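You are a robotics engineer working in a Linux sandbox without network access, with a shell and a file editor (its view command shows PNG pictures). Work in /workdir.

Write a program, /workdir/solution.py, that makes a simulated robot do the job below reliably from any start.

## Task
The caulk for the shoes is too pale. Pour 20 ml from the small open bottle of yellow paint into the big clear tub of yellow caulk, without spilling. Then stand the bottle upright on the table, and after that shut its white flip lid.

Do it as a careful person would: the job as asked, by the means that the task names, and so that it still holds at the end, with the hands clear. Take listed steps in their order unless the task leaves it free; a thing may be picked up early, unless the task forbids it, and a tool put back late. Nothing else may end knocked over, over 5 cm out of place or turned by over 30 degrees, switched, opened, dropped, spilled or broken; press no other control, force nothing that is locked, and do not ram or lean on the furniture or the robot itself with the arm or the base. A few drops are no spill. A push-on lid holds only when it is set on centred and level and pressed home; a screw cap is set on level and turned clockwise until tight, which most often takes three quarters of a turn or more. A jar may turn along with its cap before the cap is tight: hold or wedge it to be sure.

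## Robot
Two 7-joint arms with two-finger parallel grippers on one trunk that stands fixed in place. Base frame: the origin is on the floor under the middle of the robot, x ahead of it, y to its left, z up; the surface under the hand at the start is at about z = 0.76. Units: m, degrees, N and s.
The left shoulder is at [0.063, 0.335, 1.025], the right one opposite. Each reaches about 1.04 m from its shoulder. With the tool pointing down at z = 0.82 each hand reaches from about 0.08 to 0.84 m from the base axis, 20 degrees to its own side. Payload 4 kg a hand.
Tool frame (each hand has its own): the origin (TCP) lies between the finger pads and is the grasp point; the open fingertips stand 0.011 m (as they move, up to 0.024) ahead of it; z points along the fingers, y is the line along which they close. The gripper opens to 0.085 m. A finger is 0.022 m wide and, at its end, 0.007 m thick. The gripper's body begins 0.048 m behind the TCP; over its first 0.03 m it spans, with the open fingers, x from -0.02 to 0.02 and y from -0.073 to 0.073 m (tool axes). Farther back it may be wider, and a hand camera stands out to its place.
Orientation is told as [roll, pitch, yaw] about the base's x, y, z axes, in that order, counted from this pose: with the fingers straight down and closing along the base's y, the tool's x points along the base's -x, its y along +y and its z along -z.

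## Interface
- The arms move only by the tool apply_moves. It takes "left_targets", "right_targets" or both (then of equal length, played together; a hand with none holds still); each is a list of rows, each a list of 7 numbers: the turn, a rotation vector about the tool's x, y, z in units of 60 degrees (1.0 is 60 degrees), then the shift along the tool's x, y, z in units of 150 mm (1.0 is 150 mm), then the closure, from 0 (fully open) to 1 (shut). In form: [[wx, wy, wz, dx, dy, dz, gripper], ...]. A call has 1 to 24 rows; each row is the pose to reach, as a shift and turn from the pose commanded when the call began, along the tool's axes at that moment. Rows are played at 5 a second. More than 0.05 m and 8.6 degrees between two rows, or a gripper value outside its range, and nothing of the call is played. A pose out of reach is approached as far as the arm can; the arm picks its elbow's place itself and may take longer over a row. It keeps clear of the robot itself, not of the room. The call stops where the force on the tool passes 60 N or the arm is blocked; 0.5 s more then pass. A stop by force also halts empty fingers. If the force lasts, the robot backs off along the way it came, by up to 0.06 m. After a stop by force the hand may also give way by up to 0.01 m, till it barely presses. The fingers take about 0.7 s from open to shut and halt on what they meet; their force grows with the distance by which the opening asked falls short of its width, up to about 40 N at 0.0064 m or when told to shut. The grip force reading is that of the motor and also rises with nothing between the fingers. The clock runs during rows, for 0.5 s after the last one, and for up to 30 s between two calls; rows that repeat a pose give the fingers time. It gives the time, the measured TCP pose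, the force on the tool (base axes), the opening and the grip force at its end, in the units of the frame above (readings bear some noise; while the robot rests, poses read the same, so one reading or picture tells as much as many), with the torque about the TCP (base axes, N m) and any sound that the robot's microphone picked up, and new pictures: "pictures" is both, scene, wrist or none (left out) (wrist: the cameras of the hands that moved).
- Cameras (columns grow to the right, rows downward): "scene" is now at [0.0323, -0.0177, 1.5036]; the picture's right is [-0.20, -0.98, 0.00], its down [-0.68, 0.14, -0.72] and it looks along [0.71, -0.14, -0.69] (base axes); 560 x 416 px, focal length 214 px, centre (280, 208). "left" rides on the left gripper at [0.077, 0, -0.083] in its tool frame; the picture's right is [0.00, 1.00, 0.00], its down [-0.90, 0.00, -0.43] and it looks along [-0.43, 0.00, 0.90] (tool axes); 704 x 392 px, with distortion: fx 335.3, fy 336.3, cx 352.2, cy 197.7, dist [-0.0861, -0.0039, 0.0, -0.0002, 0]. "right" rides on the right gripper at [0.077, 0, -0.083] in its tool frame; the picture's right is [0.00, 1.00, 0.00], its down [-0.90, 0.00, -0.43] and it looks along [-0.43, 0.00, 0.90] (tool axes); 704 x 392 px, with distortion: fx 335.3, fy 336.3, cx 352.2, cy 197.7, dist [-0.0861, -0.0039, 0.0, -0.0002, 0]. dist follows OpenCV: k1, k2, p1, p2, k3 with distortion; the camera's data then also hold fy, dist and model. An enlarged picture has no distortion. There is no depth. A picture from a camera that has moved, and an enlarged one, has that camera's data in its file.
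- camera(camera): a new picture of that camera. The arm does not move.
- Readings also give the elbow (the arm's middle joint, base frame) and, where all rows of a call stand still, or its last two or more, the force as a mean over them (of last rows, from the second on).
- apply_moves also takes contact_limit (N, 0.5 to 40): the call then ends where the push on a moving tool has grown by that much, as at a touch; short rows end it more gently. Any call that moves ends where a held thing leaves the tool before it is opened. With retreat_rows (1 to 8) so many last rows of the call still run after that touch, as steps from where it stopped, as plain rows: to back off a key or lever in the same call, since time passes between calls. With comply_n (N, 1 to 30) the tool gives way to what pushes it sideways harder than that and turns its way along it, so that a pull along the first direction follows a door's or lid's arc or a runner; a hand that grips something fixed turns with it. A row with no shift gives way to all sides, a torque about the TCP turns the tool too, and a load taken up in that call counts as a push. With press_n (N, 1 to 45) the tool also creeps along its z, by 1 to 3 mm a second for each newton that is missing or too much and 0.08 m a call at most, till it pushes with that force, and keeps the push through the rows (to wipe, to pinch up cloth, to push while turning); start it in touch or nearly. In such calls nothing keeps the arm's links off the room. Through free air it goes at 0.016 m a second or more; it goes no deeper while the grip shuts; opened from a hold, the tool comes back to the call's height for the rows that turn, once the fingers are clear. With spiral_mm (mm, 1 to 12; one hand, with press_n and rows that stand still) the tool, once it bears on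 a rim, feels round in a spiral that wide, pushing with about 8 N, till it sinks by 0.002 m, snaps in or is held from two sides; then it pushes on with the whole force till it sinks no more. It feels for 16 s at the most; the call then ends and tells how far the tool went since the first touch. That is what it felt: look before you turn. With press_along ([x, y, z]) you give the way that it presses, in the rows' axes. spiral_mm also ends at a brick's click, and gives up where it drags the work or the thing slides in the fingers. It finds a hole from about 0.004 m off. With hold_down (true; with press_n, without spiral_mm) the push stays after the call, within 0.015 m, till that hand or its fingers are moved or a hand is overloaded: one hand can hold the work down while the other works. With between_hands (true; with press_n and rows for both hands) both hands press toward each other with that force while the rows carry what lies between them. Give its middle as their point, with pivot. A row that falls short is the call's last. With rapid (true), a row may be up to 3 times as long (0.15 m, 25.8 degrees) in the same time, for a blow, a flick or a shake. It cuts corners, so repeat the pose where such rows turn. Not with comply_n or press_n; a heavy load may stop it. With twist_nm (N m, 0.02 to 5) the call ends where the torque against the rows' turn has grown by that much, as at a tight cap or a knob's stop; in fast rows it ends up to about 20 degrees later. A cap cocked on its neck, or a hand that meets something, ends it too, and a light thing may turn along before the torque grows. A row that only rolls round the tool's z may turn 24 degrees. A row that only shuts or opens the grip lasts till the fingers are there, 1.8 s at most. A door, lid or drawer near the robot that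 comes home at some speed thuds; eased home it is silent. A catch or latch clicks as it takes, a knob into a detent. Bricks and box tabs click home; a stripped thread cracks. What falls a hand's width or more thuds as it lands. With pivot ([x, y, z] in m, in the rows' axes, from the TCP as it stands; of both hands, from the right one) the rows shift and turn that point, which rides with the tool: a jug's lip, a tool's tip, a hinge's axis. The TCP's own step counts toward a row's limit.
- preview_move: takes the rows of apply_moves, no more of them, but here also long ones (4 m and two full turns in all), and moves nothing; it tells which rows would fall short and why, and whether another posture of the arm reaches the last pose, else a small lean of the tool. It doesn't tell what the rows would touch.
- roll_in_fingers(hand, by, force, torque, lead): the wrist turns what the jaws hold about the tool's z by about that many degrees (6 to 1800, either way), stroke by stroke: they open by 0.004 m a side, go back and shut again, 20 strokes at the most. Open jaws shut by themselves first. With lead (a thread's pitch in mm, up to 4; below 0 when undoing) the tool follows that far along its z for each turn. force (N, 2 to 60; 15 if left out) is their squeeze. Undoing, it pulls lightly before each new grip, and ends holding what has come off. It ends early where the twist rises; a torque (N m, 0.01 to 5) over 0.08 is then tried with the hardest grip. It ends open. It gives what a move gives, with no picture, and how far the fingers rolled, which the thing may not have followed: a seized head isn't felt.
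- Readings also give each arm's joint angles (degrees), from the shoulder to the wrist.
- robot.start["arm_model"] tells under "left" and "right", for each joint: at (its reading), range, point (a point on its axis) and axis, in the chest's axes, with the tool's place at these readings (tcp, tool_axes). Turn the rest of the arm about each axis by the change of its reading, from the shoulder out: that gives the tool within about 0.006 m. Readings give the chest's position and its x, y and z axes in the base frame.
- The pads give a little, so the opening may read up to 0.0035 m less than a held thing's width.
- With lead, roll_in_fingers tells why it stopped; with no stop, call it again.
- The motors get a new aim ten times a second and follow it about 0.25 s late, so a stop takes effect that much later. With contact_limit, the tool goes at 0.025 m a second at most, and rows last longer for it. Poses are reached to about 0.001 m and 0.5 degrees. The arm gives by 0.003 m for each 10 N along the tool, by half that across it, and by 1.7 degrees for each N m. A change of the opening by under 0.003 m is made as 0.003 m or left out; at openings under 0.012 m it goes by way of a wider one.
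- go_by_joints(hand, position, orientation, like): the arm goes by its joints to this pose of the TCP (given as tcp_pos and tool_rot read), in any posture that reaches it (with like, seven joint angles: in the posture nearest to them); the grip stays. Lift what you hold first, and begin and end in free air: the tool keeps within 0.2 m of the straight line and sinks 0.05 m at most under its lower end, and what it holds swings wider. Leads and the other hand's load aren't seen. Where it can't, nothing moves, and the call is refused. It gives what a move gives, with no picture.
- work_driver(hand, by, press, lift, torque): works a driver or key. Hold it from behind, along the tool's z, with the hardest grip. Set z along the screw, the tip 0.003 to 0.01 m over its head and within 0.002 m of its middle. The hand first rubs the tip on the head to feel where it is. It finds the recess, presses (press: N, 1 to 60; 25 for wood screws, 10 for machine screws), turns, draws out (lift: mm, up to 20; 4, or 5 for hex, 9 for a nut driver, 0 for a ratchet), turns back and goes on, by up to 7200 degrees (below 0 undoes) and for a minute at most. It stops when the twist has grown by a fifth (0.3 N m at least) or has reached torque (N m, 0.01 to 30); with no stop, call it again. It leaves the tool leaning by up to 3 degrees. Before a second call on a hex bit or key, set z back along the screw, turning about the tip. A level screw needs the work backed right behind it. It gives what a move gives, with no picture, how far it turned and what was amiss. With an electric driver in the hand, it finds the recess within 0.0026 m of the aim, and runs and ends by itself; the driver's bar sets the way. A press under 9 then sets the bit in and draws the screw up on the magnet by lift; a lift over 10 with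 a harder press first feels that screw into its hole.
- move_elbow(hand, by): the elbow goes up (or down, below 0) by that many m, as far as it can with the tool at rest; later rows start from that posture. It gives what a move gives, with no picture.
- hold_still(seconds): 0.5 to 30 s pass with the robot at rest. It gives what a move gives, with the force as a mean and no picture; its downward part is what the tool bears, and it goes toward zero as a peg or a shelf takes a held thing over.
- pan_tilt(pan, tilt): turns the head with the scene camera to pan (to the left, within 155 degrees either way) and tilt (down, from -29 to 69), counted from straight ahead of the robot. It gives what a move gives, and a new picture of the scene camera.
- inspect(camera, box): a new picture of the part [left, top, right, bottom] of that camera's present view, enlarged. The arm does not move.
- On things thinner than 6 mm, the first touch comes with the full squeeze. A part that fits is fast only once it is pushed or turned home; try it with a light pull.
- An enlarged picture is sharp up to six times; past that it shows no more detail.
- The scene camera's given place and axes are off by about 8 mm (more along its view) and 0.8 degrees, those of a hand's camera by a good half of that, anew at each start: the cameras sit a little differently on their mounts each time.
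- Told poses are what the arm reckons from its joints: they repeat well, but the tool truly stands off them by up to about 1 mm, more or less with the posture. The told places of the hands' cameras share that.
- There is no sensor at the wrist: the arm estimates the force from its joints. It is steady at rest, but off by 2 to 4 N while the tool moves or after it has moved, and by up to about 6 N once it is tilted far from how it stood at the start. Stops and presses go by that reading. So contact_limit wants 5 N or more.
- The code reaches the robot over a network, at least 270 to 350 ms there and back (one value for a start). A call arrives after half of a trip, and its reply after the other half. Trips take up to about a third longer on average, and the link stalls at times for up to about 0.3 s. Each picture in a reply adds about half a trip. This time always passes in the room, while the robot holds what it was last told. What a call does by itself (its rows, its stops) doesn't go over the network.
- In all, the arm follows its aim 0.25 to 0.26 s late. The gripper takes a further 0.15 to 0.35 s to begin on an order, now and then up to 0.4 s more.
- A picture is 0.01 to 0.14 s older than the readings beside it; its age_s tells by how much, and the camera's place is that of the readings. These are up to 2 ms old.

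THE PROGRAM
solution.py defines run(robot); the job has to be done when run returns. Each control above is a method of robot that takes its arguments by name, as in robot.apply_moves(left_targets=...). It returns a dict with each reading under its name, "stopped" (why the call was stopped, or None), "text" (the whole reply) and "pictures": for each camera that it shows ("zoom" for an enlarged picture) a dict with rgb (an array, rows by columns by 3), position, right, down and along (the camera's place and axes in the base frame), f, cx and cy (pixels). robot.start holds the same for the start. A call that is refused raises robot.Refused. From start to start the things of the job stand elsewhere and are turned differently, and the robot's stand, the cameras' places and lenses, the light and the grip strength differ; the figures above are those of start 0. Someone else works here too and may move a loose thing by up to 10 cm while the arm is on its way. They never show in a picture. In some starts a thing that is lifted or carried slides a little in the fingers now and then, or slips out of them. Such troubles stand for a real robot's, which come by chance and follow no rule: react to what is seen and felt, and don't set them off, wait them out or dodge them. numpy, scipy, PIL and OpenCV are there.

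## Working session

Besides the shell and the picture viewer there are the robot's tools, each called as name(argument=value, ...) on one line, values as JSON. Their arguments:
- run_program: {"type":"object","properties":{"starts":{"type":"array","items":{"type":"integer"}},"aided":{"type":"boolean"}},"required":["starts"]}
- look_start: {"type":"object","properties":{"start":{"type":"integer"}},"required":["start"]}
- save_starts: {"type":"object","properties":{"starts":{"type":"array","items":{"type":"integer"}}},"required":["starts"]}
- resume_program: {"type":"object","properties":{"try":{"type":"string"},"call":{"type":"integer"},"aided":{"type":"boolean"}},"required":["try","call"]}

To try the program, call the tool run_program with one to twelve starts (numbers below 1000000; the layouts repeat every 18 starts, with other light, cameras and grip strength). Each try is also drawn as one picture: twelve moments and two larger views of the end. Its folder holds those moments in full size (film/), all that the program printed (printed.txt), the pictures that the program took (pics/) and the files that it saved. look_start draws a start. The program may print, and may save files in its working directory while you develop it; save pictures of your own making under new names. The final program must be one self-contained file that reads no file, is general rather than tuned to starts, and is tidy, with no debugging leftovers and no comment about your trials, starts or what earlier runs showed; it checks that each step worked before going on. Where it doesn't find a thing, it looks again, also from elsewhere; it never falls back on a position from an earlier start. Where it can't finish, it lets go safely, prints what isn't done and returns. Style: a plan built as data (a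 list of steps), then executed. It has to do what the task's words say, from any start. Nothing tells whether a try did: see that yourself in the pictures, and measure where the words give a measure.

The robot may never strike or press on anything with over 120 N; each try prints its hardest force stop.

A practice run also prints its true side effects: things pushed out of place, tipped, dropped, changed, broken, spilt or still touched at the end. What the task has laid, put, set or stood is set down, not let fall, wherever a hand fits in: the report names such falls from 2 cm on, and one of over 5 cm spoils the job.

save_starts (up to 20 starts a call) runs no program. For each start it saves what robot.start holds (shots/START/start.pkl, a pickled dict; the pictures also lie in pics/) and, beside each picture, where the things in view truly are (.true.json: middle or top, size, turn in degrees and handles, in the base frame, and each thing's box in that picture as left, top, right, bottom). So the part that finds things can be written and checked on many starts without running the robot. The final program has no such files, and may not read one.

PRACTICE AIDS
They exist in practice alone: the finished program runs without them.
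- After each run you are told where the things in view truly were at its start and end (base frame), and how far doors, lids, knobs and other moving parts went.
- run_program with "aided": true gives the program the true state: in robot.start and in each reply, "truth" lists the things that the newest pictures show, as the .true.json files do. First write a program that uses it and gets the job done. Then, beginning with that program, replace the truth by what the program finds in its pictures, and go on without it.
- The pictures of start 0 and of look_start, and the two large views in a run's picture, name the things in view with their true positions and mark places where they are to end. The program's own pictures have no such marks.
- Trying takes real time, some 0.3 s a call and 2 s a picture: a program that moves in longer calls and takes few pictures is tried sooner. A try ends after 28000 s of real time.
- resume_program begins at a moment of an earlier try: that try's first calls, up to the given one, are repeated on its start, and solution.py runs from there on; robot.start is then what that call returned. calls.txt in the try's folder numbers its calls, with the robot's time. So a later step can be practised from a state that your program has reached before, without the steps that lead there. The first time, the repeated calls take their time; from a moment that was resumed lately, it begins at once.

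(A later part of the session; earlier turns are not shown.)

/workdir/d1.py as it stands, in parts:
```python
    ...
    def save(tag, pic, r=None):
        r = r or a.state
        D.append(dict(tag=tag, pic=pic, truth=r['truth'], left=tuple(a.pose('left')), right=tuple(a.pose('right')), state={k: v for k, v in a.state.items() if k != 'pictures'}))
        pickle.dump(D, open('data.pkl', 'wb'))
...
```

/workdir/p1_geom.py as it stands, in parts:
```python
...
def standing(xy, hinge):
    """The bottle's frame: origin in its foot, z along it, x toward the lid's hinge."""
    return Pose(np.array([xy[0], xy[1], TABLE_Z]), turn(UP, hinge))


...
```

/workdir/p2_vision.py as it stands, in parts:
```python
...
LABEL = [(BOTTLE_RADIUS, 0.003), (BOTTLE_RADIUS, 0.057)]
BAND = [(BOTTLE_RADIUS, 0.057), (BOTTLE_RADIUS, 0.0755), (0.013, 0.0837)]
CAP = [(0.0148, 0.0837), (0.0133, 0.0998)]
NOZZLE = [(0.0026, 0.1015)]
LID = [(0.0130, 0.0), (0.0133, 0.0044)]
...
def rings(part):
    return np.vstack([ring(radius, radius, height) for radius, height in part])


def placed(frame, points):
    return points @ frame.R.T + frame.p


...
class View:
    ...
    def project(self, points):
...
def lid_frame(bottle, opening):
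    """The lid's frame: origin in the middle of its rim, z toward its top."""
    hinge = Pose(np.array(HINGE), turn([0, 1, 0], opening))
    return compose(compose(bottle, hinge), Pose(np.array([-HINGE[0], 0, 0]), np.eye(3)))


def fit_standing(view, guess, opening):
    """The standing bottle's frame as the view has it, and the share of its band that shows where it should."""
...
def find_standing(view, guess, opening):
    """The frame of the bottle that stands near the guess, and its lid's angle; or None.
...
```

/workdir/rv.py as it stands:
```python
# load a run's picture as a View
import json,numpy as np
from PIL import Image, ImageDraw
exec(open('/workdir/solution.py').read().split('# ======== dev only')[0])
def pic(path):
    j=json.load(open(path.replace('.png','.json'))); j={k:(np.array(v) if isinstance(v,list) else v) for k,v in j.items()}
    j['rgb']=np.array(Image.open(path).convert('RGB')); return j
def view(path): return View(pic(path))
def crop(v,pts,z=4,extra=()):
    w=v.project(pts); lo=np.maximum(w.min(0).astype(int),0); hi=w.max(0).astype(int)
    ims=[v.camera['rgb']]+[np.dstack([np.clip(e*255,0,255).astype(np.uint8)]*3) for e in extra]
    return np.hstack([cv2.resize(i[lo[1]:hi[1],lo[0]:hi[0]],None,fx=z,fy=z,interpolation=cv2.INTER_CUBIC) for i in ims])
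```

run_program(starts=[47,48,51,52,53,54,57,58,61,67,62,59], aided=true)

```text
start 47: the program ran to its end; ended at 444 s after 287 calls; force stops 0; side effects: spilled 20 ml or g; something was spilt; picture: runs/028_start47/film.png
truly, at the start (base frame, m): paint bottle middle [0.763, 0.01, 0.811], turned 39.0 degrees; ice cream tub middle [0.449, -0.146, 0.828], turned -180.0 degrees; craft table top [0.76, -0.075, 0.76], turned -90.0 degrees; flip lid middle [0.747, 0.03, 0.872], turned to 128.0 degrees (shut 0.0, open 150.0)
truly, at the end (base frame, m): paint bottle middle [0.54, 0.089, 0.811], turned 132.0 degrees; ice cream tub middle [0.449, -0.146, 0.828], turned -180.0 degrees; craft table top [0.76, -0.075, 0.76], turned -90.0 degrees; flip lid middle [0.541, 0.089, 0.865], turned to -0.0 degrees (shut 0.0, open 150.0); gun trigger middle [0.693, 0.265, 0.779], turned to -0.0 degrees (shut 0.0, open 42.0); caulking gun middle [0.751, 0.235, 0.782], turned -43.0 degrees; release tab middle [0.693, 0.339, 0.789], turned to -0.0 degrees (shut 0.0, open 10.0); plunger rod middle [0.712, 0.323, 0.789], slid to 0.1072 (shut 0.0, open 0.2); half-used caulk cartridge middle [0.834, 0.205, 0.788], turned -44.0 degrees
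truly, parts that move: flip lid turns from 0 (shut) to 150 (open) degrees: 128 at the start, -0 to 128.7 on the way, -0 at the end; shoe strap turns from -58 (shut) to 70 (open) degrees: -58 at the start, -58 to -58 on the way, -58 at the end; release tab turns from 0 (shut) to 10 (open) degrees: -0 at the start, -0 to -0 on the way, -0 at the end; plunger rod slides from 0 (shut) to 200 (open) mm: 107.2 at the start, 107.2 to 107.2 on the way, 107.2 at the end; gun trigger turns from 0 (shut) to 42 (open) degrees: -0 at the start, -0 to -0 on the way, -0 at the end
Poured 19.4 ml by weight; the bottle stands with its lid shut.

start 48: the program ran to its end; ended at 1136 s after 849 calls; force stops 0; side effects: spilled 20 ml or g; something was spilt; picture: runs/028_start48/film.png
truly, at the start (base frame, m): paint bottle middle [0.765, -0.063, 0.811], turned 11.0 degrees; ice cream tub middle [0.432, -0.073, 0.828], turned 85.0 degrees; craft table top [0.71, -0.075, 0.76], turned -90.0 degrees; flip lid middle [0.76, -0.038, 0.872], turned to 128.0 degrees (shut 0.0, open 150.0); gun trigger middle [0.643, 0.265, 0.779], turned to -0.0 degrees (shut 0.0, open 42.0); caulking gun middle [0.701, 0.235, 0.782], turned -43.0 degrees
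truly, at the end (base frame, m): paint bottle middle [0.569, 0.082, 0.811], turned 132.0 degrees; ice cream tub middle [0.432, -0.073, 0.828], turned 85.0 degrees; craft table top [0.71, -0.075, 0.76], turned -90.0 degrees; flip lid middle [0.569, 0.083, 0.865], turned to -0.0 degrees (shut 0.0, open 150.0); gun trigger middle [0.643, 0.265, 0.779], turned to -0.0 degrees (shut 0.0, open 42.0); caulking gun middle [0.701, 0.235, 0.782], turned -43.0 degrees; plunger rod middle [0.662, 0.323, 0.789], slid to 0.1072 (shut 0.0, open 0.2); release tab middle [0.643, 0.339, 0.789], turned to -0.0 degrees (shut 0.0, open 10.0); half-used caulk cartridge middle [0.784, 0.205, 0.788], turned -44.0 degrees; shoe strap middle [0.795, -0.246, 0.892], turned to -58.0 degrees (shut -58.0, open 70.0)
truly, parts that move: flip lid turns from 0 (shut) to 150 (open) degrees: 128 at the start, -0 to 129.3 on the way, -0 at the end; gun trigger turns from 0 (shut) to 42 (open) degrees: -0 at the start, -0 to -0 on the way, -0 at the end; shoe strap turns from -58 (shut) to 70 (open) degrees: -58 at the start, -58 to -58 on the way, -58 at the end; release tab turns from 0 (shut) to 10 (open) degrees: -0 at the start, -0 to -0 on the way, -0 at the end; plunger rod slides from 0 (shut) to 200 (open) mm: 107.2 at the start, 107.2 to 107.2 on the way, 107.2 at the end; shoe strap turns from -58 (shut) to 70 (open) degrees: -58 at the start, -58 to -58 on the way, -58 at the end; shoe strap turns from -58 (shut) to 70 (open) degrees: -58 at the start, -58 to -58 on the way, -58 at the end
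Could not bring the bottle to a clear spot, its hinge toward the helper yet: the bottle does not stand where it was seen before.
Could not bring the bottle to a clear spot, its hinge toward the helper yet: the bottle does not stand where it was seen before.
Could not bring the bottle to a clear spot, its hinge toward the helper yet: the bottle does not stand where it was seen before.
Could not bring the bottle to a clear spot, its hinge toward the helper yet: the bottle does not stand where it was seen before.
Could not weigh the bottle yet: the bottle does not stand where it was seen before.
Could not shut the lid yet: the bottle does not stand where it was seen before.
Could not shut the lid yet: the bottle does not stand where it was seen before.
Poured 20.2 ml by weight; the bottle stands with its lid shut.

start 51: the program ran to its end; ended at 816 s after 402 calls; force stops 0; side effects: spilled 21 ml or g; something was spilt; picture: runs/028_start51/film.png
truly, at the start (base frame, m): paint bottle middle [0.685, 0.011, 0.811], turned 141.0 degrees; ice cream tub middle [0.544, -0.055, 0.828], turned 13.0 degrees; craft table top [0.71, -0.075, 0.76], turned -90.0 degrees; flip lid middle [0.669, -0.009, 0.872], turned to 128.0 degrees (shut 0.0, open 150.0); gun trigger middle [0.643, 0.265, 0.779], turned to -0.0 degrees (shut 0.0, open 42.0); release tab middle [0.643, 0.339, 0.789], turned to -0.0 degrees (shut 0.0, open 10.0)
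truly, at the end (base frame, m): paint bottle middle [0.526, 0.139, 0.811], turned 133.0 degrees; ice cream tub middle [0.544, -0.055, 0.828], turned 13.0 degrees; craft table top [0.71, -0.075, 0.76], turned -90.0 degrees; flip lid middle [0.507, 0.121, 0.872], turned to 129.6 degrees (shut 0.0, open 150.0); gun trigger middle [0.643, 0.265, 0.779], turned to -0.0 degrees (shut 0.0, open 42.0); caulking gun middle [0.701, 0.235, 0.782], turned -43.0 degrees; release tab middle [0.643, 0.339, 0.789], turned to -0.0 degrees (shut 0.0, open 10.0); plunger rod middle [0.662, 0.323, 0.789], slid to 0.1072 (shut 0.0, open 0.2); plastic spatula middle [0.62, -0.283, 0.764], turned 27.0 degrees; shoe strap middle [0.795, -0.246, 0.892], turned to -58.0 degrees (shut -58.0, open 70.0); half-used caulk cartridge middle [0.784, 0.205, 0.788], turned -44.0 degrees; caulked platform shoe middle [0.791, -0.237, 0.866], turned -66.0 degrees
truly, parts that move: flip lid turns from 0 (shut) to 150 (open) degrees: 128 at the start, 128 to 129.6 on the way, 129.6 at the end; gun trigger turns from 0 (shut) to 42 (open) degrees: -0 at the start, -0 to -0 on the way, -0 at the end; release tab turns from 0 (shut) to 10 (open) degrees: -0 at the start, -0 to -0 on the way, -0 at the end; shoe strap turns from -58 (shut) to 70 (open) degrees: -58 at the start, -58 to -58 on the way, -58 at the end; plunger rod slides from 0 (shut) to 200 (open) mm: 107.2 at the start, 107.2 to 107.2 on the way, 107.2 at the end; shoe strap turns from -58 (shut) to 70 (open) degrees: -58 at the start, -58 to -58 on the way, -58 at the end; shoe strap turns from -58 (shut) to 70 (open) degrees: -58 at the start, -58 to -58 on the way, -58 at the end
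Could not bring the bottle to a clear spot, its hinge toward the helper yet: found no safe way to work on the bottle.
Could not bring the bottle to a clear spot, its hinge toward the helper yet: found no safe way to work on the bottle.
Could not bring the bottle to a clear spot, its hinge toward the helper yet: found no safe way to work on the bottle.
Could not bring the bottle to a clear spot, its hinge toward the helper yet: found no safe way to work on the bottle.
Could not bring the bottle to a clear spot, its hinge toward the helper yet: found no safe way to work on the bottle.
Could not bring the bottle to a clear spot, its hinge toward the helper yet: found no safe way to work on the bottle.
Could not bring the bottle to a clear spot, its hinge toward the helper yet: found no safe way to work on the bottle.
Could not bring the bottle to a clear spot, its hinge toward the helper yet: found no safe way to work on the bottle.
Not done: find the tub and the bottle; see how the lid stands; bring the bottle to a clear spot, its hinge toward the helper; weigh the bottle; pour 20 ml into the tub; stand the bottle upright on the table; shut the lid; clear the hands.

start 52: the program ran to its end; ended at 757 s after 463 calls; force stops 0; side effects: spilled 20 ml or g; something was spilt; picture: runs/028_start52/film.png
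truly, at the start (base frame, m): paint bottle middle [0.711, -0.036, 0.811], turned -49.0 degrees; ice cream tub middle [0.49, -0.071, 0.828], turned -18.0 degrees; craft table top [0.66, -0.075, 0.76], turned -90.0 degrees; flip lid middle [0.73, -0.019, 0.872], turned to 128.0 degrees (shut 0.0, open 150.0)
truly, at the end (base frame, m): paint bottle middle [0.564, 0.133, 0.811], turned 133.0 degrees; ice cream tub middle [0.49, -0.071, 0.828], turned -18.0 degrees; craft table top [0.66, -0.075, 0.76], turned -90.0 degrees; flip lid middle [0.564, 0.133, 0.865], turned to -0.0 degrees (shut 0.0, open 150.0); gun trigger middle [0.593, 0.265, 0.779], turned to -0.0 degrees (shut 0.0, open 42.0); caulking gun middle [0.651, 0.235, 0.782], turned -43.0 degrees; plunger rod middle [0.612, 0.323, 0.789], slid to 0.1072 (shut 0.0, open 0.2); release tab middle [0.593, 0.339, 0.789], turned to -0.0 degrees (shut 0.0, open 10.0); half-used caulk cartridge middle [0.734, 0.205, 0.788], turned -44.0 degrees; hot glue stick middle [0.662, 0.552, 0.843], turned -29.0 degrees; hot glue stick middle [0.65, 0.558, 0.843], turned -29.0 degrees; shoe strap middle [0.745, -0.246, 0.892], turned to -58.0 degrees (shut -58.0, open 70.0); clear square lid middle [0.81, 0.03, 0.763], turned -68.0 degrees; foil dish middle [0.82, 0.358, 0.773], turned -90.0 degrees
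truly, parts that move: flip lid turns from 0 (shut) to 150 (open) degrees: 128 at the start, -0 to 128.9 on the way, -0 at the end; shoe strap turns from -58 (shut) to 70 (open) degrees: -58 at the start, -58 to -58 on the way, -58 at the end; release tab turns from 0 (shut) to 10 (open) degrees: -0 at the start, -0 to -0 on the way, -0 at the end; plunger rod slides from 0 (shut) to 200 (open) mm: 107.2 at the start, 107.2 to 107.2 on the way, 107.2 at the end; gun trigger turns from 0 (shut) to 42 (open) degrees: -0 at the start, -0 to -0 on the way, -0 at the end
Poured 19.5 ml by weight; the bottle stands with its lid shut.

start 53: the program ran to its end; ended at 685 s after 474 calls; force stops 0; side effects: spilled 20 ml or g; something was spilt; picture: runs/028_start53/film.png
truly, at the start (base frame, m): paint bottle middle [0.677, -0.058, 0.811], turned -42.0 degrees; ice cream tub middle [0.476, -0.075, 0.828], turned 148.0 degrees; craft table top [0.71, -0.075, 0.76], turned -90.0 degrees; flip lid middle [0.694, -0.039, 0.872], turned to 128.0 degrees (shut 0.0, open 150.0); gun trigger middle [0.643, 0.265, 0.779], turned to -0.0 degrees (shut 0.0, open 42.0); caulking gun middle [0.701, 0.235, 0.782], turned -43.0 degrees; release tab middle [0.643, 0.339, 0.789], turned to -0.0 degrees (shut 0.0, open 10.0); plunger rod middle [0.662, 0.323, 0.789], slid to 0.1072 (shut 0.0, open 0.2)
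truly, at the end (base frame, m): paint bottle middle [0.539, 0.124, 0.811], turned 132.0 degrees; ice cream tub middle [0.476, -0.075, 0.828], turned 148.0 degrees; craft table top [0.71, -0.075, 0.76], turned -90.0 degrees; flip lid middle [0.539, 0.124, 0.865], turned to -0.0 degrees (shut 0.0, open 150.0); gun trigger middle [0.643, 0.265, 0.779], turned to -0.0 degrees (shut 0.0, open 42.0); caulking gun middle [0.701, 0.235, 0.782], turned -43.0 degrees; plunger rod middle [0.662, 0.323, 0.789], slid to 0.1072 (shut 0.0, open 0.2); release tab middle [0.643, 0.339, 0.789], turned to -0.0 degrees (shut 0.0, open 10.0); half-used caulk cartridge middle [0.784, 0.205, 0.788], turned -43.0 degrees
truly, parts that move: flip lid turns from 0 (shut) to 150 (open) degrees: 128 at the start, -0 to 128.8 on the way, -0 at the end; gun trigger turns from 0 (shut) to 42 (open) degrees: -0 at the start, -0 to -0 on the way, -0 at the end; release tab turns from 0 (shut) to 10 (open) degrees: -0 at the start, -0 to -0 on the way, -0 at the end; plunger rod slides from 0 (shut) to 200 (open) mm: 107.2 at the start, 107.2 to 107.2 on the way, 107.2 at the end; shoe strap turns from -58 (shut) to 70 (open) degrees: -58 at the start, -58 to -58 on the way, -58 at the end
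Could not bring the bottle to a clear spot, its hinge toward the helper yet: the bottle does not stand where it was seen before.
Poured 19.9 ml by weight; the bottle stands with its lid shut.

start 54: the program ran to its end; ended at 502 s after 339 calls; force stops 0; side effects: none; picture: runs/028_start54/film.png
truly, at the start (base frame, m): paint bottle middle [0.724, 0.074, 0.811], turned 16.0 degrees; ice cream tub middle [0.473, -0.16, 0.828], turned 104.0 degrees; craft table top [0.76, -0.025, 0.76], turned -90.0 degrees; flip lid middle [0.717, 0.099, 0.872], turned to 128.0 degrees (shut 0.0, open 150.0)
truly, at the end (base frame, m): paint bottle middle [0.724, 0.074, 0.811], turned 16.0 degrees; ice cream tub middle [0.473, -0.16, 0.828], turned 104.0 degrees; craft table top [0.76, -0.025, 0.76], turned -90.0 degrees; flip lid middle [0.717, 0.099, 0.872], turned to 128.0 degrees (shut 0.0, open 150.0); half-used caulk cartridge middle [0.834, 0.255, 0.788], turned -44.0 degrees; caulking gun middle [0.751, 0.285, 0.782], turned -43.0 degrees; gun trigger middle [0.693, 0.315, 0.779], turned to -0.0 degrees (shut 0.0, open 42.0); plunger rod middle [0.712, 0.373, 0.789], slid to 0.1072 (shut 0.0, open 0.2); plastic spatula middle [0.67, -0.233, 0.764], turned 27.0 degrees; release tab middle [0.693, 0.389, 0.789], turned to -0.0 degrees (shut 0.0, open 10.0); clear square lid middle [0.91, 0.08, 0.763], turned -68.0 degrees; plastic spoon middle [0.933, 0.125, 0.766], turned -20.0 degrees; shoe strap middle [0.845, -0.196, 0.892], turned to -58.0 degrees (shut -58.0, open 70.0); jar cap middle [1.017, -0.002, 0.825], turned -88.0 degrees; caulked platform shoe middle [0.841, -0.187, 0.866], turned -66.0 degrees; square bead jar middle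 [1.017, -0.002, 0.794], turned -88.0 degrees
truly, parts that move: flip lid turns from 0 (shut) to 150 (open) degrees: 128 at the start, 128 to 128 on the way, 128 at the end; shoe strap turns from -58 (shut) to 70 (open) degrees: -58 at the start, -58 to -58 on the way, -58 at the end; release tab turns from 0 (shut) to 10 (open) degrees: -0 at the start, -0 to -0 on the way, -0 at the end; plunger rod slides from 0 (shut) to 200 (open) mm: 107.2 at the start, 107.2 to 107.2 on the way, 107.2 at the end; gun trigger turns from 0 (shut) to 42 (open) degrees: -0 at the start, -0 to -0 on the way, -0 at the end
Could not bring the bottle to a clear spot, its hinge toward the helper yet: the bottle does not stand where it was seen before.
Could not bring the bottle to a clear spot, its hinge toward the helper yet: the bottle does not stand where it was seen before.
Could not bring the bottle to a clear spot, its hinge toward the helper yet: the bottle does not stand where it was seen before.
Could not bring the bottle to a clear spot, its hinge toward the helper yet: the bottle does not stand where it was seen before.
Could not bring the bottle to a clear spot, its hinge toward the helper yet: the bottle does not stand where it was seen before.
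Could not bring the bottle to a clear spot, its hinge toward the helper yet: the bottle does not stand where it was seen before.
Could not bring the bottle to a clear spot, its hinge toward the helper yet: the bottle does not stand where it was seen before.
Could not bring the bottle to a clear spot, its hinge toward the helper yet: the bottle does not stand where it was seen before.
Not done: find the tub and the bottle; see how the lid stands; bring the bottle to a clear spot, its hinge toward the helper; weigh the bottle; pour 20 ml into the tub; stand the bottle upright on the table; shut the lid; clear the hands.

start 57: the program ran to its end; ended at 754 s after 511 calls; force stops 0; side effects: spilled 19 ml or g; something was spilt; picture: runs/028_start57/film.png
truly, at the start (base frame, m): paint bottle middle [0.744, 0.016, 0.811], turned 69.0 degrees; ice cream tub middle [0.575, -0.001, 0.828], turned 172.0 degrees; craft table top [0.71, -0.025, 0.76], turned -90.0 degrees; flip lid middle [0.72, 0.025, 0.872], turned to 128.0 degrees (shut 0.0, open 150.0); plastic spatula middle [0.62, -0.233, 0.764], turned 27.0 degrees; shoe strap middle [0.795, -0.196, 0.892], turned to -58.0 degrees (shut -58.0, open 70.0)
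truly, at the end (base frame, m): paint bottle middle [0.507, 0.138, 0.811], turned 130.0 degrees; ice cream tub middle [0.575, -0.001, 0.828], turned 172.0 degrees; craft table top [0.71, -0.025, 0.76], turned -90.0 degrees; flip lid middle [0.507, 0.139, 0.865], turned to -0.0 degrees (shut 0.0, open 150.0); gun trigger middle [0.643, 0.315, 0.779], turned to -0.0 degrees (shut 0.0, open 42.0); caulking gun middle [0.701, 0.285, 0.782], turned -43.0 degrees; release tab middle [0.643, 0.389, 0.789], turned to -0.0 degrees (shut 0.0, open 10.0); plunger rod middle [0.662, 0.373, 0.789], slid to 0.1072 (shut 0.0, open 0.2); half-used caulk cartridge middle [0.784, 0.255, 0.788], turned -44.0 degrees
truly, parts that move: flip lid turns from 0 (shut) to 150 (open) degrees: 128 at the start, -0 to 129.2 on the way, -0 at the end; shoe strap turns from -58 (shut) to 70 (open) degrees: -58 at the start, -58 to -58 on the way, -58 at the end; release tab turns from 0 (shut) to 10 (open) degrees: -0 at the start, -0 to -0 on the way, -0 at the end; plunger rod slides from 0 (shut) to 200 (open) mm: 107.2 at the start, 107.2 to 107.2 on the way, 107.2 at the end; gun trigger turns from 0 (shut) to 42 (open) degrees: -0 at the start, -0 to -0 on the way, -0 at the end
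Poured 18.7 ml by weight; the bottle stands with its lid shut.

start 58: the program crashed; ended at 396 s after 238 calls; force stops 0; side effects: none; picture: runs/028_start58/film.png
truly, at the start (base frame, m): paint bottle middle [0.761, -0.04, 0.811], turned 155.0 degrees; ice cream tub middle [0.559, -0.031, 0.828], turned -144.0 degrees; craft table top [0.71, -0.025, 0.76], turned -90.0 degrees; flip lid middle [0.75, -0.064, 0.872], turned to 128.0 degrees (shut 0.0, open 150.0)
truly, at the end (base frame, m): paint bottle middle [0.54, 0.143, 0.811], turned 162.0 degrees; ice cream tub middle [0.559, -0.031, 0.828], turned -144.0 degrees; craft table top [0.71, -0.025, 0.76], turned -90.0 degrees; flip lid middle [0.532, 0.118, 0.872], turned to 128.4 degrees (shut 0.0, open 150.0); gun trigger middle [0.643, 0.315, 0.779], turned to -0.0 degrees (shut 0.0, open 42.0); caulking gun middle [0.701, 0.285, 0.782], turned -43.0 degrees; plunger rod middle [0.662, 0.373, 0.789], slid to 0.1072 (shut 0.0, open 0.2); release tab middle [0.643, 0.389, 0.789], turned to -0.0 degrees (shut 0.0, open 10.0); half-used caulk cartridge middle [0.784, 0.255, 0.788], turned -44.0 degrees; plastic spatula middle [0.62, -0.233, 0.764], turned 27.0 degrees; clear square lid middle [0.86, 0.08, 0.763], turned -68.0 degrees; shoe strap middle [0.795, -0.196, 0.892], turned to -58.0 degrees (shut -58.0, open 70.0); plastic spoon middle [0.883, 0.125, 0.766], turned -20.0 degrees; foil dish middle [0.87, 0.408, 0.773], turned -90.0 degrees; stirring stick middle [0.881, 0.411, 0.776], turned 14.0 degrees; caulked platform shoe middle [0.791, -0.187, 0.866], turned -66.0 degrees
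truly, parts that move: flip lid turns from 0 (shut) to 150 (open) degrees: 128 at the start, 128 to 128.4 on the way, 128.4 at the end; shoe strap turns from -58 (shut) to 70 (open) degrees: -58 at the start, -58 to -58 on the way, -58 at the end; release tab turns from 0 (shut) to 10 (open) degrees: -0 at the start, -0 to -0 on the way, -0 at the end; plunger rod slides from 0 (shut) to 200 (open) mm: 107.2 at the start, 107.2 to 107.2 on the way, 107.2 at the end; gun trigger turns from 0 (shut) to 42 (open) degrees: -0 at the start, -0 to -0 on the way, -0 at the end; shoe strap turns from -58 (shut) to 70 (open) degrees: -58 at the start, -58 to -58 on the way, -58 at the end; shoe strap turns from -58 (shut) to 70 (open) degrees: -58 at the start, -58 to -58 on the way, -58 at the end
Traceback (most recent call last):
  File "solution.py", line 1189, in run
    step.action(job)
    ~~~~~~~~~~~^^^^^
  File "solution.py", line 1213, in action
    getattr(Job, step.action.__name__)(job)
    ~~~~~~~~~~~~~~~~~~~~~~~~~~~~~~~~~~^^^^^
  File "solution.py", line 1269, in pour
    room = self.room_of(HOLDER); grip = grip_pose(self.bottle, self.around); held = compose(invert(grip), self.bottle)
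                                        ~~~~~~~~~^^^^^^^^^^^^^^^^^^^^^^^^^^
  File "solution.py", line 593, in grip_pose
    return Pose(bottle.p + UP * GRIP_HEIGHT, aim(azimuth, GRIP_DIP))
                                             ~~~^^^^^^^^^^^^^^^^^^^
  File "solution.py", line 60, in aim
    z = heading(azimuth) * math.cos(math.radians(dip)) - UP * math.sin(math.radians(dip))
        ~~~~~~~^^^^^^^^^
  File "solution.py", line 38, in heading
    return np.array([math.cos(math.radians(azimuth)), math.sin(math.radians(azimuth)), 0.0])
                              ~~~~~~~~~~~~^^^^^^^^^
TypeError: must be real number, not NoneType

start 61: the program ran to its end; ended at 694 s after 428 calls; force stops 0; side effects: spilled 19 ml or g; something was spilt; picture: runs/028_start61/film.png
truly, at the start (base frame, m): paint bottle middle [0.54, -0.005, 0.811], turned -177.0 degrees; ice cream tub middle [0.345, 0.027, 0.828], turned -3.0 degrees; craft table top [0.66, -0.075, 0.76], turned -90.0 degrees; flip lid middle [0.542, -0.031, 0.872], turned to 128.0 degrees (shut 0.0, open 150.0); plastic spatula middle [0.57, -0.283, 0.764], turned 27.0 degrees; gun trigger middle [0.593, 0.265, 0.779], turned to -0.0 degrees (shut 0.0, open 42.0); caulking gun middle [0.651, 0.235, 0.782], turned -43.0 degrees; shoe strap middle [0.745, -0.246, 0.892], turned to -58.0 degrees (shut -58.0, open 70.0); plunger rod middle [0.612, 0.323, 0.789], slid to 0.1072 (shut 0.0, open 0.2); release tab middle [0.593, 0.339, 0.789], turned to -0.0 degrees (shut 0.0, open 10.0); half-used caulk cartridge middle [0.734, 0.205, 0.788], turned -44.0 degrees; caulked platform shoe middle [0.741, -0.237, 0.866], turned -66.0 degrees
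truly, at the end (base frame, m): paint bottle middle [0.552, 0.127, 0.811], turned 178.0 degrees; ice cream tub middle [0.345, 0.027, 0.828], turned -3.0 degrees; craft table top [0.66, -0.075, 0.76], turned -90.0 degrees; flip lid middle [0.552, 0.127, 0.865], turned to -0.0 degrees (shut 0.0, open 150.0); gun trigger middle [0.593, 0.265, 0.779], turned to -0.0 degrees (shut 0.0, open 42.0); caulking gun middle [0.651, 0.235, 0.782], turned -43.0 degrees; plunger rod middle [0.612, 0.323, 0.789], slid to 0.1072 (shut 0.0, open 0.2); release tab middle [0.593, 0.339, 0.789], turned to -0.0 degrees (shut 0.0, open 10.0); half-used caulk cartridge middle [0.734, 0.205, 0.788], turned -44.0 degrees; clear square lid middle [0.81, 0.03, 0.763], turned -68.0 degrees; caulked platform shoe middle [0.741, -0.237, 0.866], turned -66.0 degrees; plastic spoon middle [0.833, 0.075, 0.766], turned -20.0 degrees
truly, parts that move: flip lid turns from 0 (shut) to 150 (open) degrees: 128 at the start, -0 to 129.2 on the way, -0 at the end; gun trigger turns from 0 (shut) to 42 (open) degrees: -0 at the start, -0 to -0 on the way, -0 at the end; shoe strap turns from -58 (shut) to 70 (open) degrees: -58 at the start, -58 to -58 on the way, -58 at the end; plunger rod slides from 0 (shut) to 200 (open) mm: 107.2 at the start, 107.2 to 107.2 on the way, 107.2 at the end; release tab turns from 0 (shut) to 10 (open) degrees: -0 at the start, -0 to -0 on the way, -0 at the end
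Poured 19.6 ml by weight; the bottle stands with its lid shut.

start 67: the program ran to its end; ended at 635 s after 474 calls; force stops 0; side effects: spilled 20 ml or g; something was spilt; picture: runs/028_start67/film.png
truly, at the start (base frame, m): paint bottle middle [0.8, -0.006, 0.811], turned 101.0 degrees; ice cream tub middle [0.474, 0.075, 0.828], turned -75.0 degrees; craft table top [0.76, -0.025, 0.76], turned -90.0 degrees; flip lid middle [0.775, -0.011, 0.872], turned to 128.0 degrees (shut 0.0, open 150.0)
truly, at the end (base frame, m): paint bottle middle [0.662, 0.097, 0.811], turned 117.0 degrees; ice cream tub middle [0.474, 0.075, 0.828], turned -75.0 degrees; craft table top [0.76, -0.025, 0.76], turned -90.0 degrees; flip lid middle [0.663, 0.097, 0.865], turned to -0.0 degrees (shut 0.0, open 150.0); gun trigger middle [0.693, 0.315, 0.779], turned to -0.0 degrees (shut 0.0, open 42.0); caulking gun middle [0.751, 0.285, 0.782], turned -43.0 degrees; half-used caulk cartridge middle [0.834, 0.255, 0.788], turned -43.0 degrees; plunger rod middle [0.712, 0.373, 0.789], slid to 0.1072 (shut 0.0, open 0.2); release tab middle [0.693, 0.389, 0.789], turned to -0.0 degrees (shut 0.0, open 10.0); shoe strap middle [0.845, -0.196, 0.892], turned to -58.0 degrees (shut -58.0, open 70.0); clear square lid middle [0.91, 0.08, 0.763], turned -68.0 degrees; plastic spoon middle [0.933, 0.125, 0.766], turned -19.0 degrees; plastic spatula middle [0.67, -0.233, 0.764], turned 27.0 degrees; caulked platform shoe middle [0.841, -0.187, 0.866], turned -66.0 degrees
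truly, parts that move: flip lid turns from 0 (shut) to 150 (open) degrees: 128 at the start, -0 to 129 on the way, -0 at the end; shoe strap turns from -58 (shut) to 70 (open) degrees: -58 at the start, -58 to -58 on the way, -58 at the end; release tab turns from 0 (shut) to 10 (open) degrees: -0 at the start, -0 to -0 on the way, -0 at the end; plunger rod slides from 0 (shut) to 200 (open) mm: 107.2 at the start, 107.2 to 107.2 on the way, 107.2 at the end; gun trigger turns from 0 (shut) to 42 (open) degrees: -0 at the start, -0 to -0 on the way, -0 at the end
Could not shut the lid yet: the lid did not click shut.
Poured 18.3 ml by weight; the bottle stands with its lid shut.

start 62: the program ran to its end; ended at 745 s after 502 calls; force stops 0; side effects: spilled 20 ml or g; something was spilt; picture: runs/028_start62/film.png
truly, at the start (base frame, m): paint bottle middle [0.729, -0.025, 0.811], turned -125.0 degrees; ice cream tub middle [0.56, -0.055, 0.828], turned 104.0 degrees; craft table top [0.71, -0.025, 0.76], turned -90.0 degrees; flip lid middle [0.75, -0.04, 0.872], turned to 128.0 degrees (shut 0.0, open 150.0); plastic spatula middle [0.62, -0.233, 0.764], turned 27.0 degrees
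truly, at the end (base frame, m): paint bottle middle [0.476, 0.117, 0.811], turned 130.0 degrees; ice cream tub middle [0.56, -0.055, 0.828], turned 104.0 degrees; craft table top [0.71, -0.025, 0.76], turned -90.0 degrees; flip lid middle [0.477, 0.118, 0.865], turned to -0.0 degrees (shut 0.0, open 150.0); gun trigger middle [0.643, 0.315, 0.779], turned to -0.0 degrees (shut 0.0, open 42.0); caulking gun middle [0.701, 0.285, 0.782], turned -43.0 degrees; release tab middle [0.643, 0.389, 0.789], turned to -0.0 degrees (shut 0.0, open 10.0); plunger rod middle [0.662, 0.373, 0.789], slid to 0.1072 (shut 0.0, open 0.2); half-used caulk cartridge middle [0.784, 0.255, 0.788], turned -44.0 degrees
truly, parts that move: flip lid turns from 0 (shut) to 150 (open) degrees: 128 at the start, -0 to 129 on the way, -0 at the end; shoe strap turns from -58 (shut) to 70 (open) degrees: -58 at the start, -58 to -58 on the way, -58 at the end; release tab turns from 0 (shut) to 10 (open) degrees: -0 at the start, -0 to -0 on the way, -0 at the end; plunger rod slides from 0 (shut) to 200 (open) mm: 107.2 at the start, 107.2 to 107.2 on the way, 107.2 at the end; gun trigger turns from 0 (shut) to 42 (open) degrees: -0 at the start, -0 to -0 on the way, -0 at the end; shoe strap turns from -58 (shut) to 70 (open) degrees: -58 at the start, -58 to -58 on the way, -58 at the end; shoe strap turns from -58 (shut) to 70 (open) degrees: -58 at the start, -58 to -58 on the way, -58 at the end
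Poured 19.3 ml by weight; the bottle stands with its lid shut.

start 59: the program ran to its end; ended at 800 s after 454 calls; force stops 0; side effects: spilled 18 ml or g; something was spilt; picture: runs/028_start59/film.png
truly, at the start (base frame, m): paint bottle middle [0.64, 0.039, 0.811], turned 84.0 degrees; ice cream tub middle [0.49, -0.019, 0.828], turned -154.0 degrees; craft table top [0.71, -0.025, 0.76], turned -90.0 degrees; flip lid middle [0.614, 0.042, 0.872], turned to 128.0 degrees (shut 0.0, open 150.0); plastic spatula middle [0.62, -0.233, 0.764], turned 27.0 degrees; shoe strap middle [0.795, -0.196, 0.892], turned to -58.0 degrees (shut -58.0, open 70.0); gun trigger middle [0.643, 0.315, 0.779], turned to -0.0 degrees (shut 0.0, open 42.0)
truly, at the end (base frame, m): paint bottle middle [0.542, 0.162, 0.811], turned 148.0 degrees; ice cream tub middle [0.49, -0.019, 0.828], turned -154.0 degrees; craft table top [0.71, -0.025, 0.76], turned -90.0 degrees; flip lid middle [0.542, 0.163, 0.865], turned to -0.0 degrees (shut 0.0, open 150.0); gun trigger middle [0.643, 0.315, 0.779], turned to -0.0 degrees (shut 0.0, open 42.0); caulking gun middle [0.701, 0.285, 0.782], turned -43.0 degrees; plunger rod middle [0.662, 0.373, 0.789], slid to 0.1072 (shut 0.0, open 0.2); release tab middle [0.643, 0.389, 0.789], turned to -0.0 degrees (shut 0.0, open 10.0); half-used caulk cartridge middle [0.784, 0.255, 0.788], turned -44.0 degrees
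truly, parts that move: flip lid turns from 0 (shut) to 150 (open) degrees: 128 at the start, -0 to 129.3 on the way, -0 at the end; shoe strap turns from -58 (shut) to 70 (open) degrees: -58 at the start, -58 to -58 on the way, -58 at the end; gun trigger turns from 0 (shut) to 42 (open) degrees: -0 at the start, -0 to -0 on the way, -0 at the end; release tab turns from 0 (shut) to 10 (open) degrees: -0 at the start, -0 to -0 on the way, -0 at the end; plunger rod slides from 0 (shut) to 200 (open) mm: 107.2 at the start, 107.2 to 107.2 on the way, 107.2 at the end
Could not pour 20 ml into the tub yet: the bottle slipped.
Poured 18.3 ml by weight; the bottle stands with its lid shut.
```

```bash
cd /workdir
for s in 54 48; do echo "== $s"; grep -v pick runs/028_start$s/log.txt | cut -c1-150 | sed 's/array//g; s/wall [0-9]* //' | head -12; done; grep -h press runs/028_start*/log.txt | sed 's/array//g'
```

```text
== 54
survey t 0-38 cpu 0.7 bottle [0.724 0.076] 0 None true ([0.724, 0.074, 0.811], 106.0, 0) around None w None
see_lid t 38-48 cpu 1.7 bottle [0.724 0.079] 108 128 true ([0.724, 0.074, 0.811], 106.0, 0) around None w None
bring t 48-70 cpu 6.0 bottle [0.725 0.079] 108 128 true ([0.724, 0.074, 0.811], 106.0, 0) around -85 w None
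   recovered t 79.9 ([0.724, 0.074, 0.811], 0)
survey t 80-93 cpu 0.6 bottle [0.724 0.076] 0 None true ([0.724, 0.074, 0.811], 106.0, 0) around None w None
see_lid t 93-104 cpu 0.9 bottle [0.725 0.079] 108 128 true ([0.724, 0.074, 0.811], 106.0, 0) around None w None
bring t 104-121 cpu 5.8 bottle [0.725 0.079] 108 128 true ([0.724, 0.074, 0.811], 106.0, 0) around -85 w None
   recovered t 129.8 ([0.724, 0.074, 0.811], 0)
survey t 130-144 cpu 0.7 bottle [0.724 0.076] 0 None true ([0.724, 0.074, 0.811], 106.0, 0) around None w None
see_lid t 144-154 cpu 0.9 bottle [0.722 0.079] 105 128 true ([0.724, 0.074, 0.811], 106.0, 0) around None w None
bring t 154-174 cpu 6.0 bottle [0.725 0.079] 105 128 true ([0.724, 0.074, 0.811], 106.0, 0) around -85 w None
   recovered t 185.3 ([0.724, 0.074, 0.811], 0)
== 48
survey t 0-34 cpu 0.6 bottle [ 0.768 -0.064] 0 None true ([0.765, -0.063, 0.811], 101.0, 0) around None w None
see_lid t 34-45 cpu 1.1 bottle [ 0.763 -0.063] 99 128 true ([0.765, -0.063, 0.811], 101.0, 0) around None w None
bring t 45-77 cpu 11.7 bottle [ 0.763 -0.065] 102 128 true ([0.763, -0.064, 0.811], 101.0, 0) around -85 w None
   recovered t 96.3 ([0.764, -0.064, 0.811], 0)
survey t 96-109 cpu 0.6 bottle [ 0.768 -0.068] 0 None true ([0.764, -0.064, 0.811], 101.0, 0) around None w None
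see_lid t 109-122 cpu 1.1 bottle [ 0.762 -0.063] 102 128 true ([0.764, -0.064, 0.811], 101.0, 0) around None w None
bring t 122-152 cpu 11.3 bottle [ 0.763 -0.066] 102 128 true ([0.763, -0.064, 0.811], 101.0, 0) around -85 w None
   recovered t 169.8 ([0.763, -0.064, 0.811], 0)
survey t 170-182 cpu 0.6 bottle [ 0.764 -0.068] 0 None true ([0.763, -0.064, 0.811], 101.0, 0) around None w None
see_lid t 182-194 cpu 1.0 bottle [ 0.762 -0.065] 102 128 true ([0.763, -0.064, 0.811], 101.0, 0) around None w None
bring t 194-226 cpu 11.3 bottle [ 0.762 -0.066] 102 128 true ([0.762, -0.065, 0.811], 101.0, 0) around -85 w None
   recovered t 243.9 ([0.762, -0.065, 0.811], 0)
   press ([0.54, 0.089, 0.811], 0, 32.1) -> ([0.541, 0.089, 0.811], 0, -0.0) True depth 0.0089 [0.5, 0.8, 3.2] heard: click
   press ([0.569, 0.082, 0.811], 0, 31.9) -> ([0.569, 0.083, 0.811], 0, -0.0) True depth 0.0087 [-3.6, 1.6, 2.8] heard: click
   press ([0.563, 0.133, 0.811], 0, 26.8) -> ([0.564, 0.133, 0.811], 0, -0.0) True depth 0.0089 [-1.5, -0.9, 11.1] heard: click
   press ([0.539, 0.123, 0.811], 0, 37.9) -> ([0.539, 0.124, 0.811], 1, -0.0) True depth 0.0090 [0.8, -2.2, 4.6] heard: click
   press ([0.507, 0.138, 0.811], 0, 29.4) -> ([0.507, 0.139, 0.811], 1, -0.0) True depth 0.0093 [-1.0, -0.4, 4.9] heard: click
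   press ([0.542, 0.162, 0.811], 0, 28.8) -> ([0.542, 0.162, 0.811], 0, -0.0) True depth 0.0088 [-0.2, -0.1, 3.7] heard: click
   press ([0.552, 0.127, 0.811], 0, 26.5) -> ([0.552, 0.127, 0.811], 0, -0.0) True depth 0.0096 [0.5, -0.4, -1.2] heard: click
   press ([0.476, 0.117, 0.811], 0, 30.3) -> ([0.477, 0.117, 0.811], 0, -0.0) True depth 0.0086 [-2.1, -1.3, 1.1] heard: click
   press ([0.665, 0.078, 0.811], 0, 128.7) -> ([0.665, 0.078, 0.811], 0, 128.8) True depth 0.0125 [-1.6, -0.6, 0.9] 
   press ([0.662, 0.097, 0.811], 0, 28.3) -> ([0.663, 0.097, 0.811], 0, -0.0) True depth 0.0086 [-0.1, 0.3, 2.0] heard: click
```

```bash
cd /workdir && sed -n 10,42p runs/028_start54/calls.txt | tr '\n' ';'; ls runs/028_start54/pics | grep png | head -30 | tr '\n' ' '
```

```text
10 34.9 s go_by_joints;11 35.2 s camera;12 35.7 s camera;13 36.2 s camera;14 36.7 s camera;15 38.4 s pan_tilt;16 41.7 s go_by_joints;17 43.1 s apply_moves;18 45.1 s apply_moves;19 45.5 s camera;20 47.6 s apply_moves;21 47.9 s camera;22 48.4 s camera;23 49.0 s camera;24 49.5 s camera;25 58.0 s apply_moves;26 60.2 s go_by_joints;27 61.2 s apply_moves;28 63.1 s apply_moves;29 63.4 s camera;30 63.9 s camera;31 65.5 s apply_moves;32 65.8 s camera;33 66.3 s camera;34 66.8 s camera;35 67.3 s camera;36 69.7 s apply_moves;37 70.0 s camera;38 70.5 s camera;39 71.1 s camera;40 71.6 s camera;41 72.9 s apply_moves;42 74.0 s apply_moves;000_left.png 000_right.png 000_scene.png 003_right.png 004_right.png 005_right.png 006_right.png 009_left.png 010_left.png 011_left.png 014_left.png 015_left.png 016_left.png 017_left.png 018_scene.png 023_left.png 025_left.png 026_left.png 027_left.png 028_left.png 035_left.png 036_left.png 038_left.png 039_left.png 040_left.png 041_left.png 044_left.png 045_left.png 046_left.png 047_left.png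 
```

```bash
cd /workdir && grep -v pick runs/028_start67/log.txt | cut -c1-150 | sed 's/array//g; s/wall [0-9]* //' | head -16; cat > t18.py <<'E'
from rv import *
import sys
def show(f,B,h,op=128):
    v=view(f); g=standing(B,h); fr,sh=fit_standing(v,g,op); print(f[-22:],v.position.round(3),((fr.p-g.p)*1000).round(),round(sh,2),find_standing(v,g,op) is not None)
    im=v.camera['rgb'].copy()
    for part in [placed(fr,rings(p)) for p in(LABEL,BAND,CAP,NOZZLE)]+[placed(lid_frame(fr,op),1.1*rings(LID))]:
        cv2.polylines(im,[cv2.convexHull(np.round(v.project(part)).astype(np.int32))],True,(255,0,0),1)
    c=lambda i:i[60:392,230:480]
    return np.hstack([c(v.camera['rgb']),c(im)]+[c(np.dstack([np.clip(e*255,0,255).astype(np.uint8)]*3)) for e in(v.orange,v.blue,v.dark)])
if __name__=='__main__':
    import glob
    ims=[show('runs/028_start54/pics/045_left.png',[0.725,0.079],108)]
    fs=[f for f in sorted(glob.glob('runs/028_start48/pics/*left.png')) if pic(f)['position'][2]<0.95][:5]
    ims+=[show(f,[0.763,-0.065],102) for f in fs]
    Image.fromarray(np.vstack([ims[0],ims[-1]])).save('/tmp/m.png')
E
python3 t18.py
```

```text
survey t 0-34 cpu 0.6 bottle [ 0.804 -0.008] 0 None true ([0.8, -0.006, 0.811], -169.0, 0) around None w None
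see_lid t 34-46 cpu 1.2 bottle [ 0.798 -0.003] -93 56 true ([0.8, -0.006, 0.811], -169.0, 0) around None w None
   grip t 88.0 z 0.8276 (([0.66 , 0.099, 0.808]), 5) ([0.66, 0.098, 0.823], 0) 0.032
bring t 46-102 cpu 7.2 bottle [0.66  0.098] -105 116 true ([0.66, 0.094, 0.811], 173.0, 0) around None w None
weigh t 102-224 cpu 1.3 bottle [0.661 0.09 ] -105 116 true ([0.662, 0.087, 0.811], 178.0, 0) around -70 w 0.5907692307692307
   grip t 247.4 z 0.875 (([0.662, 0.088, 0.879]), 7) ([0.662, 0.088, 0.871], 0) 0.0304
   grip t 251.6 z 0.895 (([0.662, 0.089, 0.896]), 4) ([0.662, 0.088, 0.891], 0) 0.0304
   grip t 260.2 z 0.9903 (([0.662, 0.088, 0.994]), 6) ([0.662, 0.087, 0.987], 0) 0.0304
   grip t 266.4 z 0.9907 (([ 0.493, -0.097,  0.994]), 1) ([0.492, -0.098, 0.987], 6) 0.0304
   DIP [105.54, 1] took 0 w 0.5907692307692307 lean 5.4
   grip t 278.9 z 0.9903 (([ 0.493, -0.097,  0.993]), 4) ([0.492, -0.099, 0.986], 6) 0.0304
pour t 224-300 cpu 7.2 bottle [0.662 0.087] -105 116 true ([0.663, 0.084, 0.811], 178.0, 0) around -70 w None
weigh t 300-406 cpu 0.7 bottle [0.664 0.08 ] -105 116 true ([0.665, 0.078, 0.811], 178.0, 0) around -70 w 0.3753846153846154
stand t 406-414 cpu 0.2 bottle [0.663 0.082] -105 116 true ([0.665, 0.078, 0.811], 178.0, 0) around None w 0.3753846153846154
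   press ([0.665, 0.078, 0.811], 0, 128.7) -> ([0.665, 0.078, 0.811], 0, 128.8) True depth 0.0125 [-1.6, -0.6, 0.9] 
shut_lid t 414-470 cpu 1.8 bottle [0.663 0.08 ] -105 116 true ([0.665, 0.078, 0.811], 178.0, 0) around -55 w 0.3753846153846154
rt54/pics/045_left.png [0.721 0.112 0.923] [ 0. -0.  2.] 0.0 False
rt48/pics/046_left.png [ 0.76  -0.029  0.922] [  1.  -4. -10.] 0.86 True
rt48/pics/047_left.png [ 0.76  -0.029  0.923] [ 1. -4. -9.] 0.89 True
rt48/pics/048_left.png [ 0.76  -0.029  0.923] [ 1.  1. -1.] 0.12 False
rt48/pics/049_left.png [ 0.76  -0.029  0.923] [ 1. -4. -9.] 0.88 True
rt48/pics/052_left.png [ 0.761 -0.031  0.923] [  8.  13. -10.] 0.0 False
```

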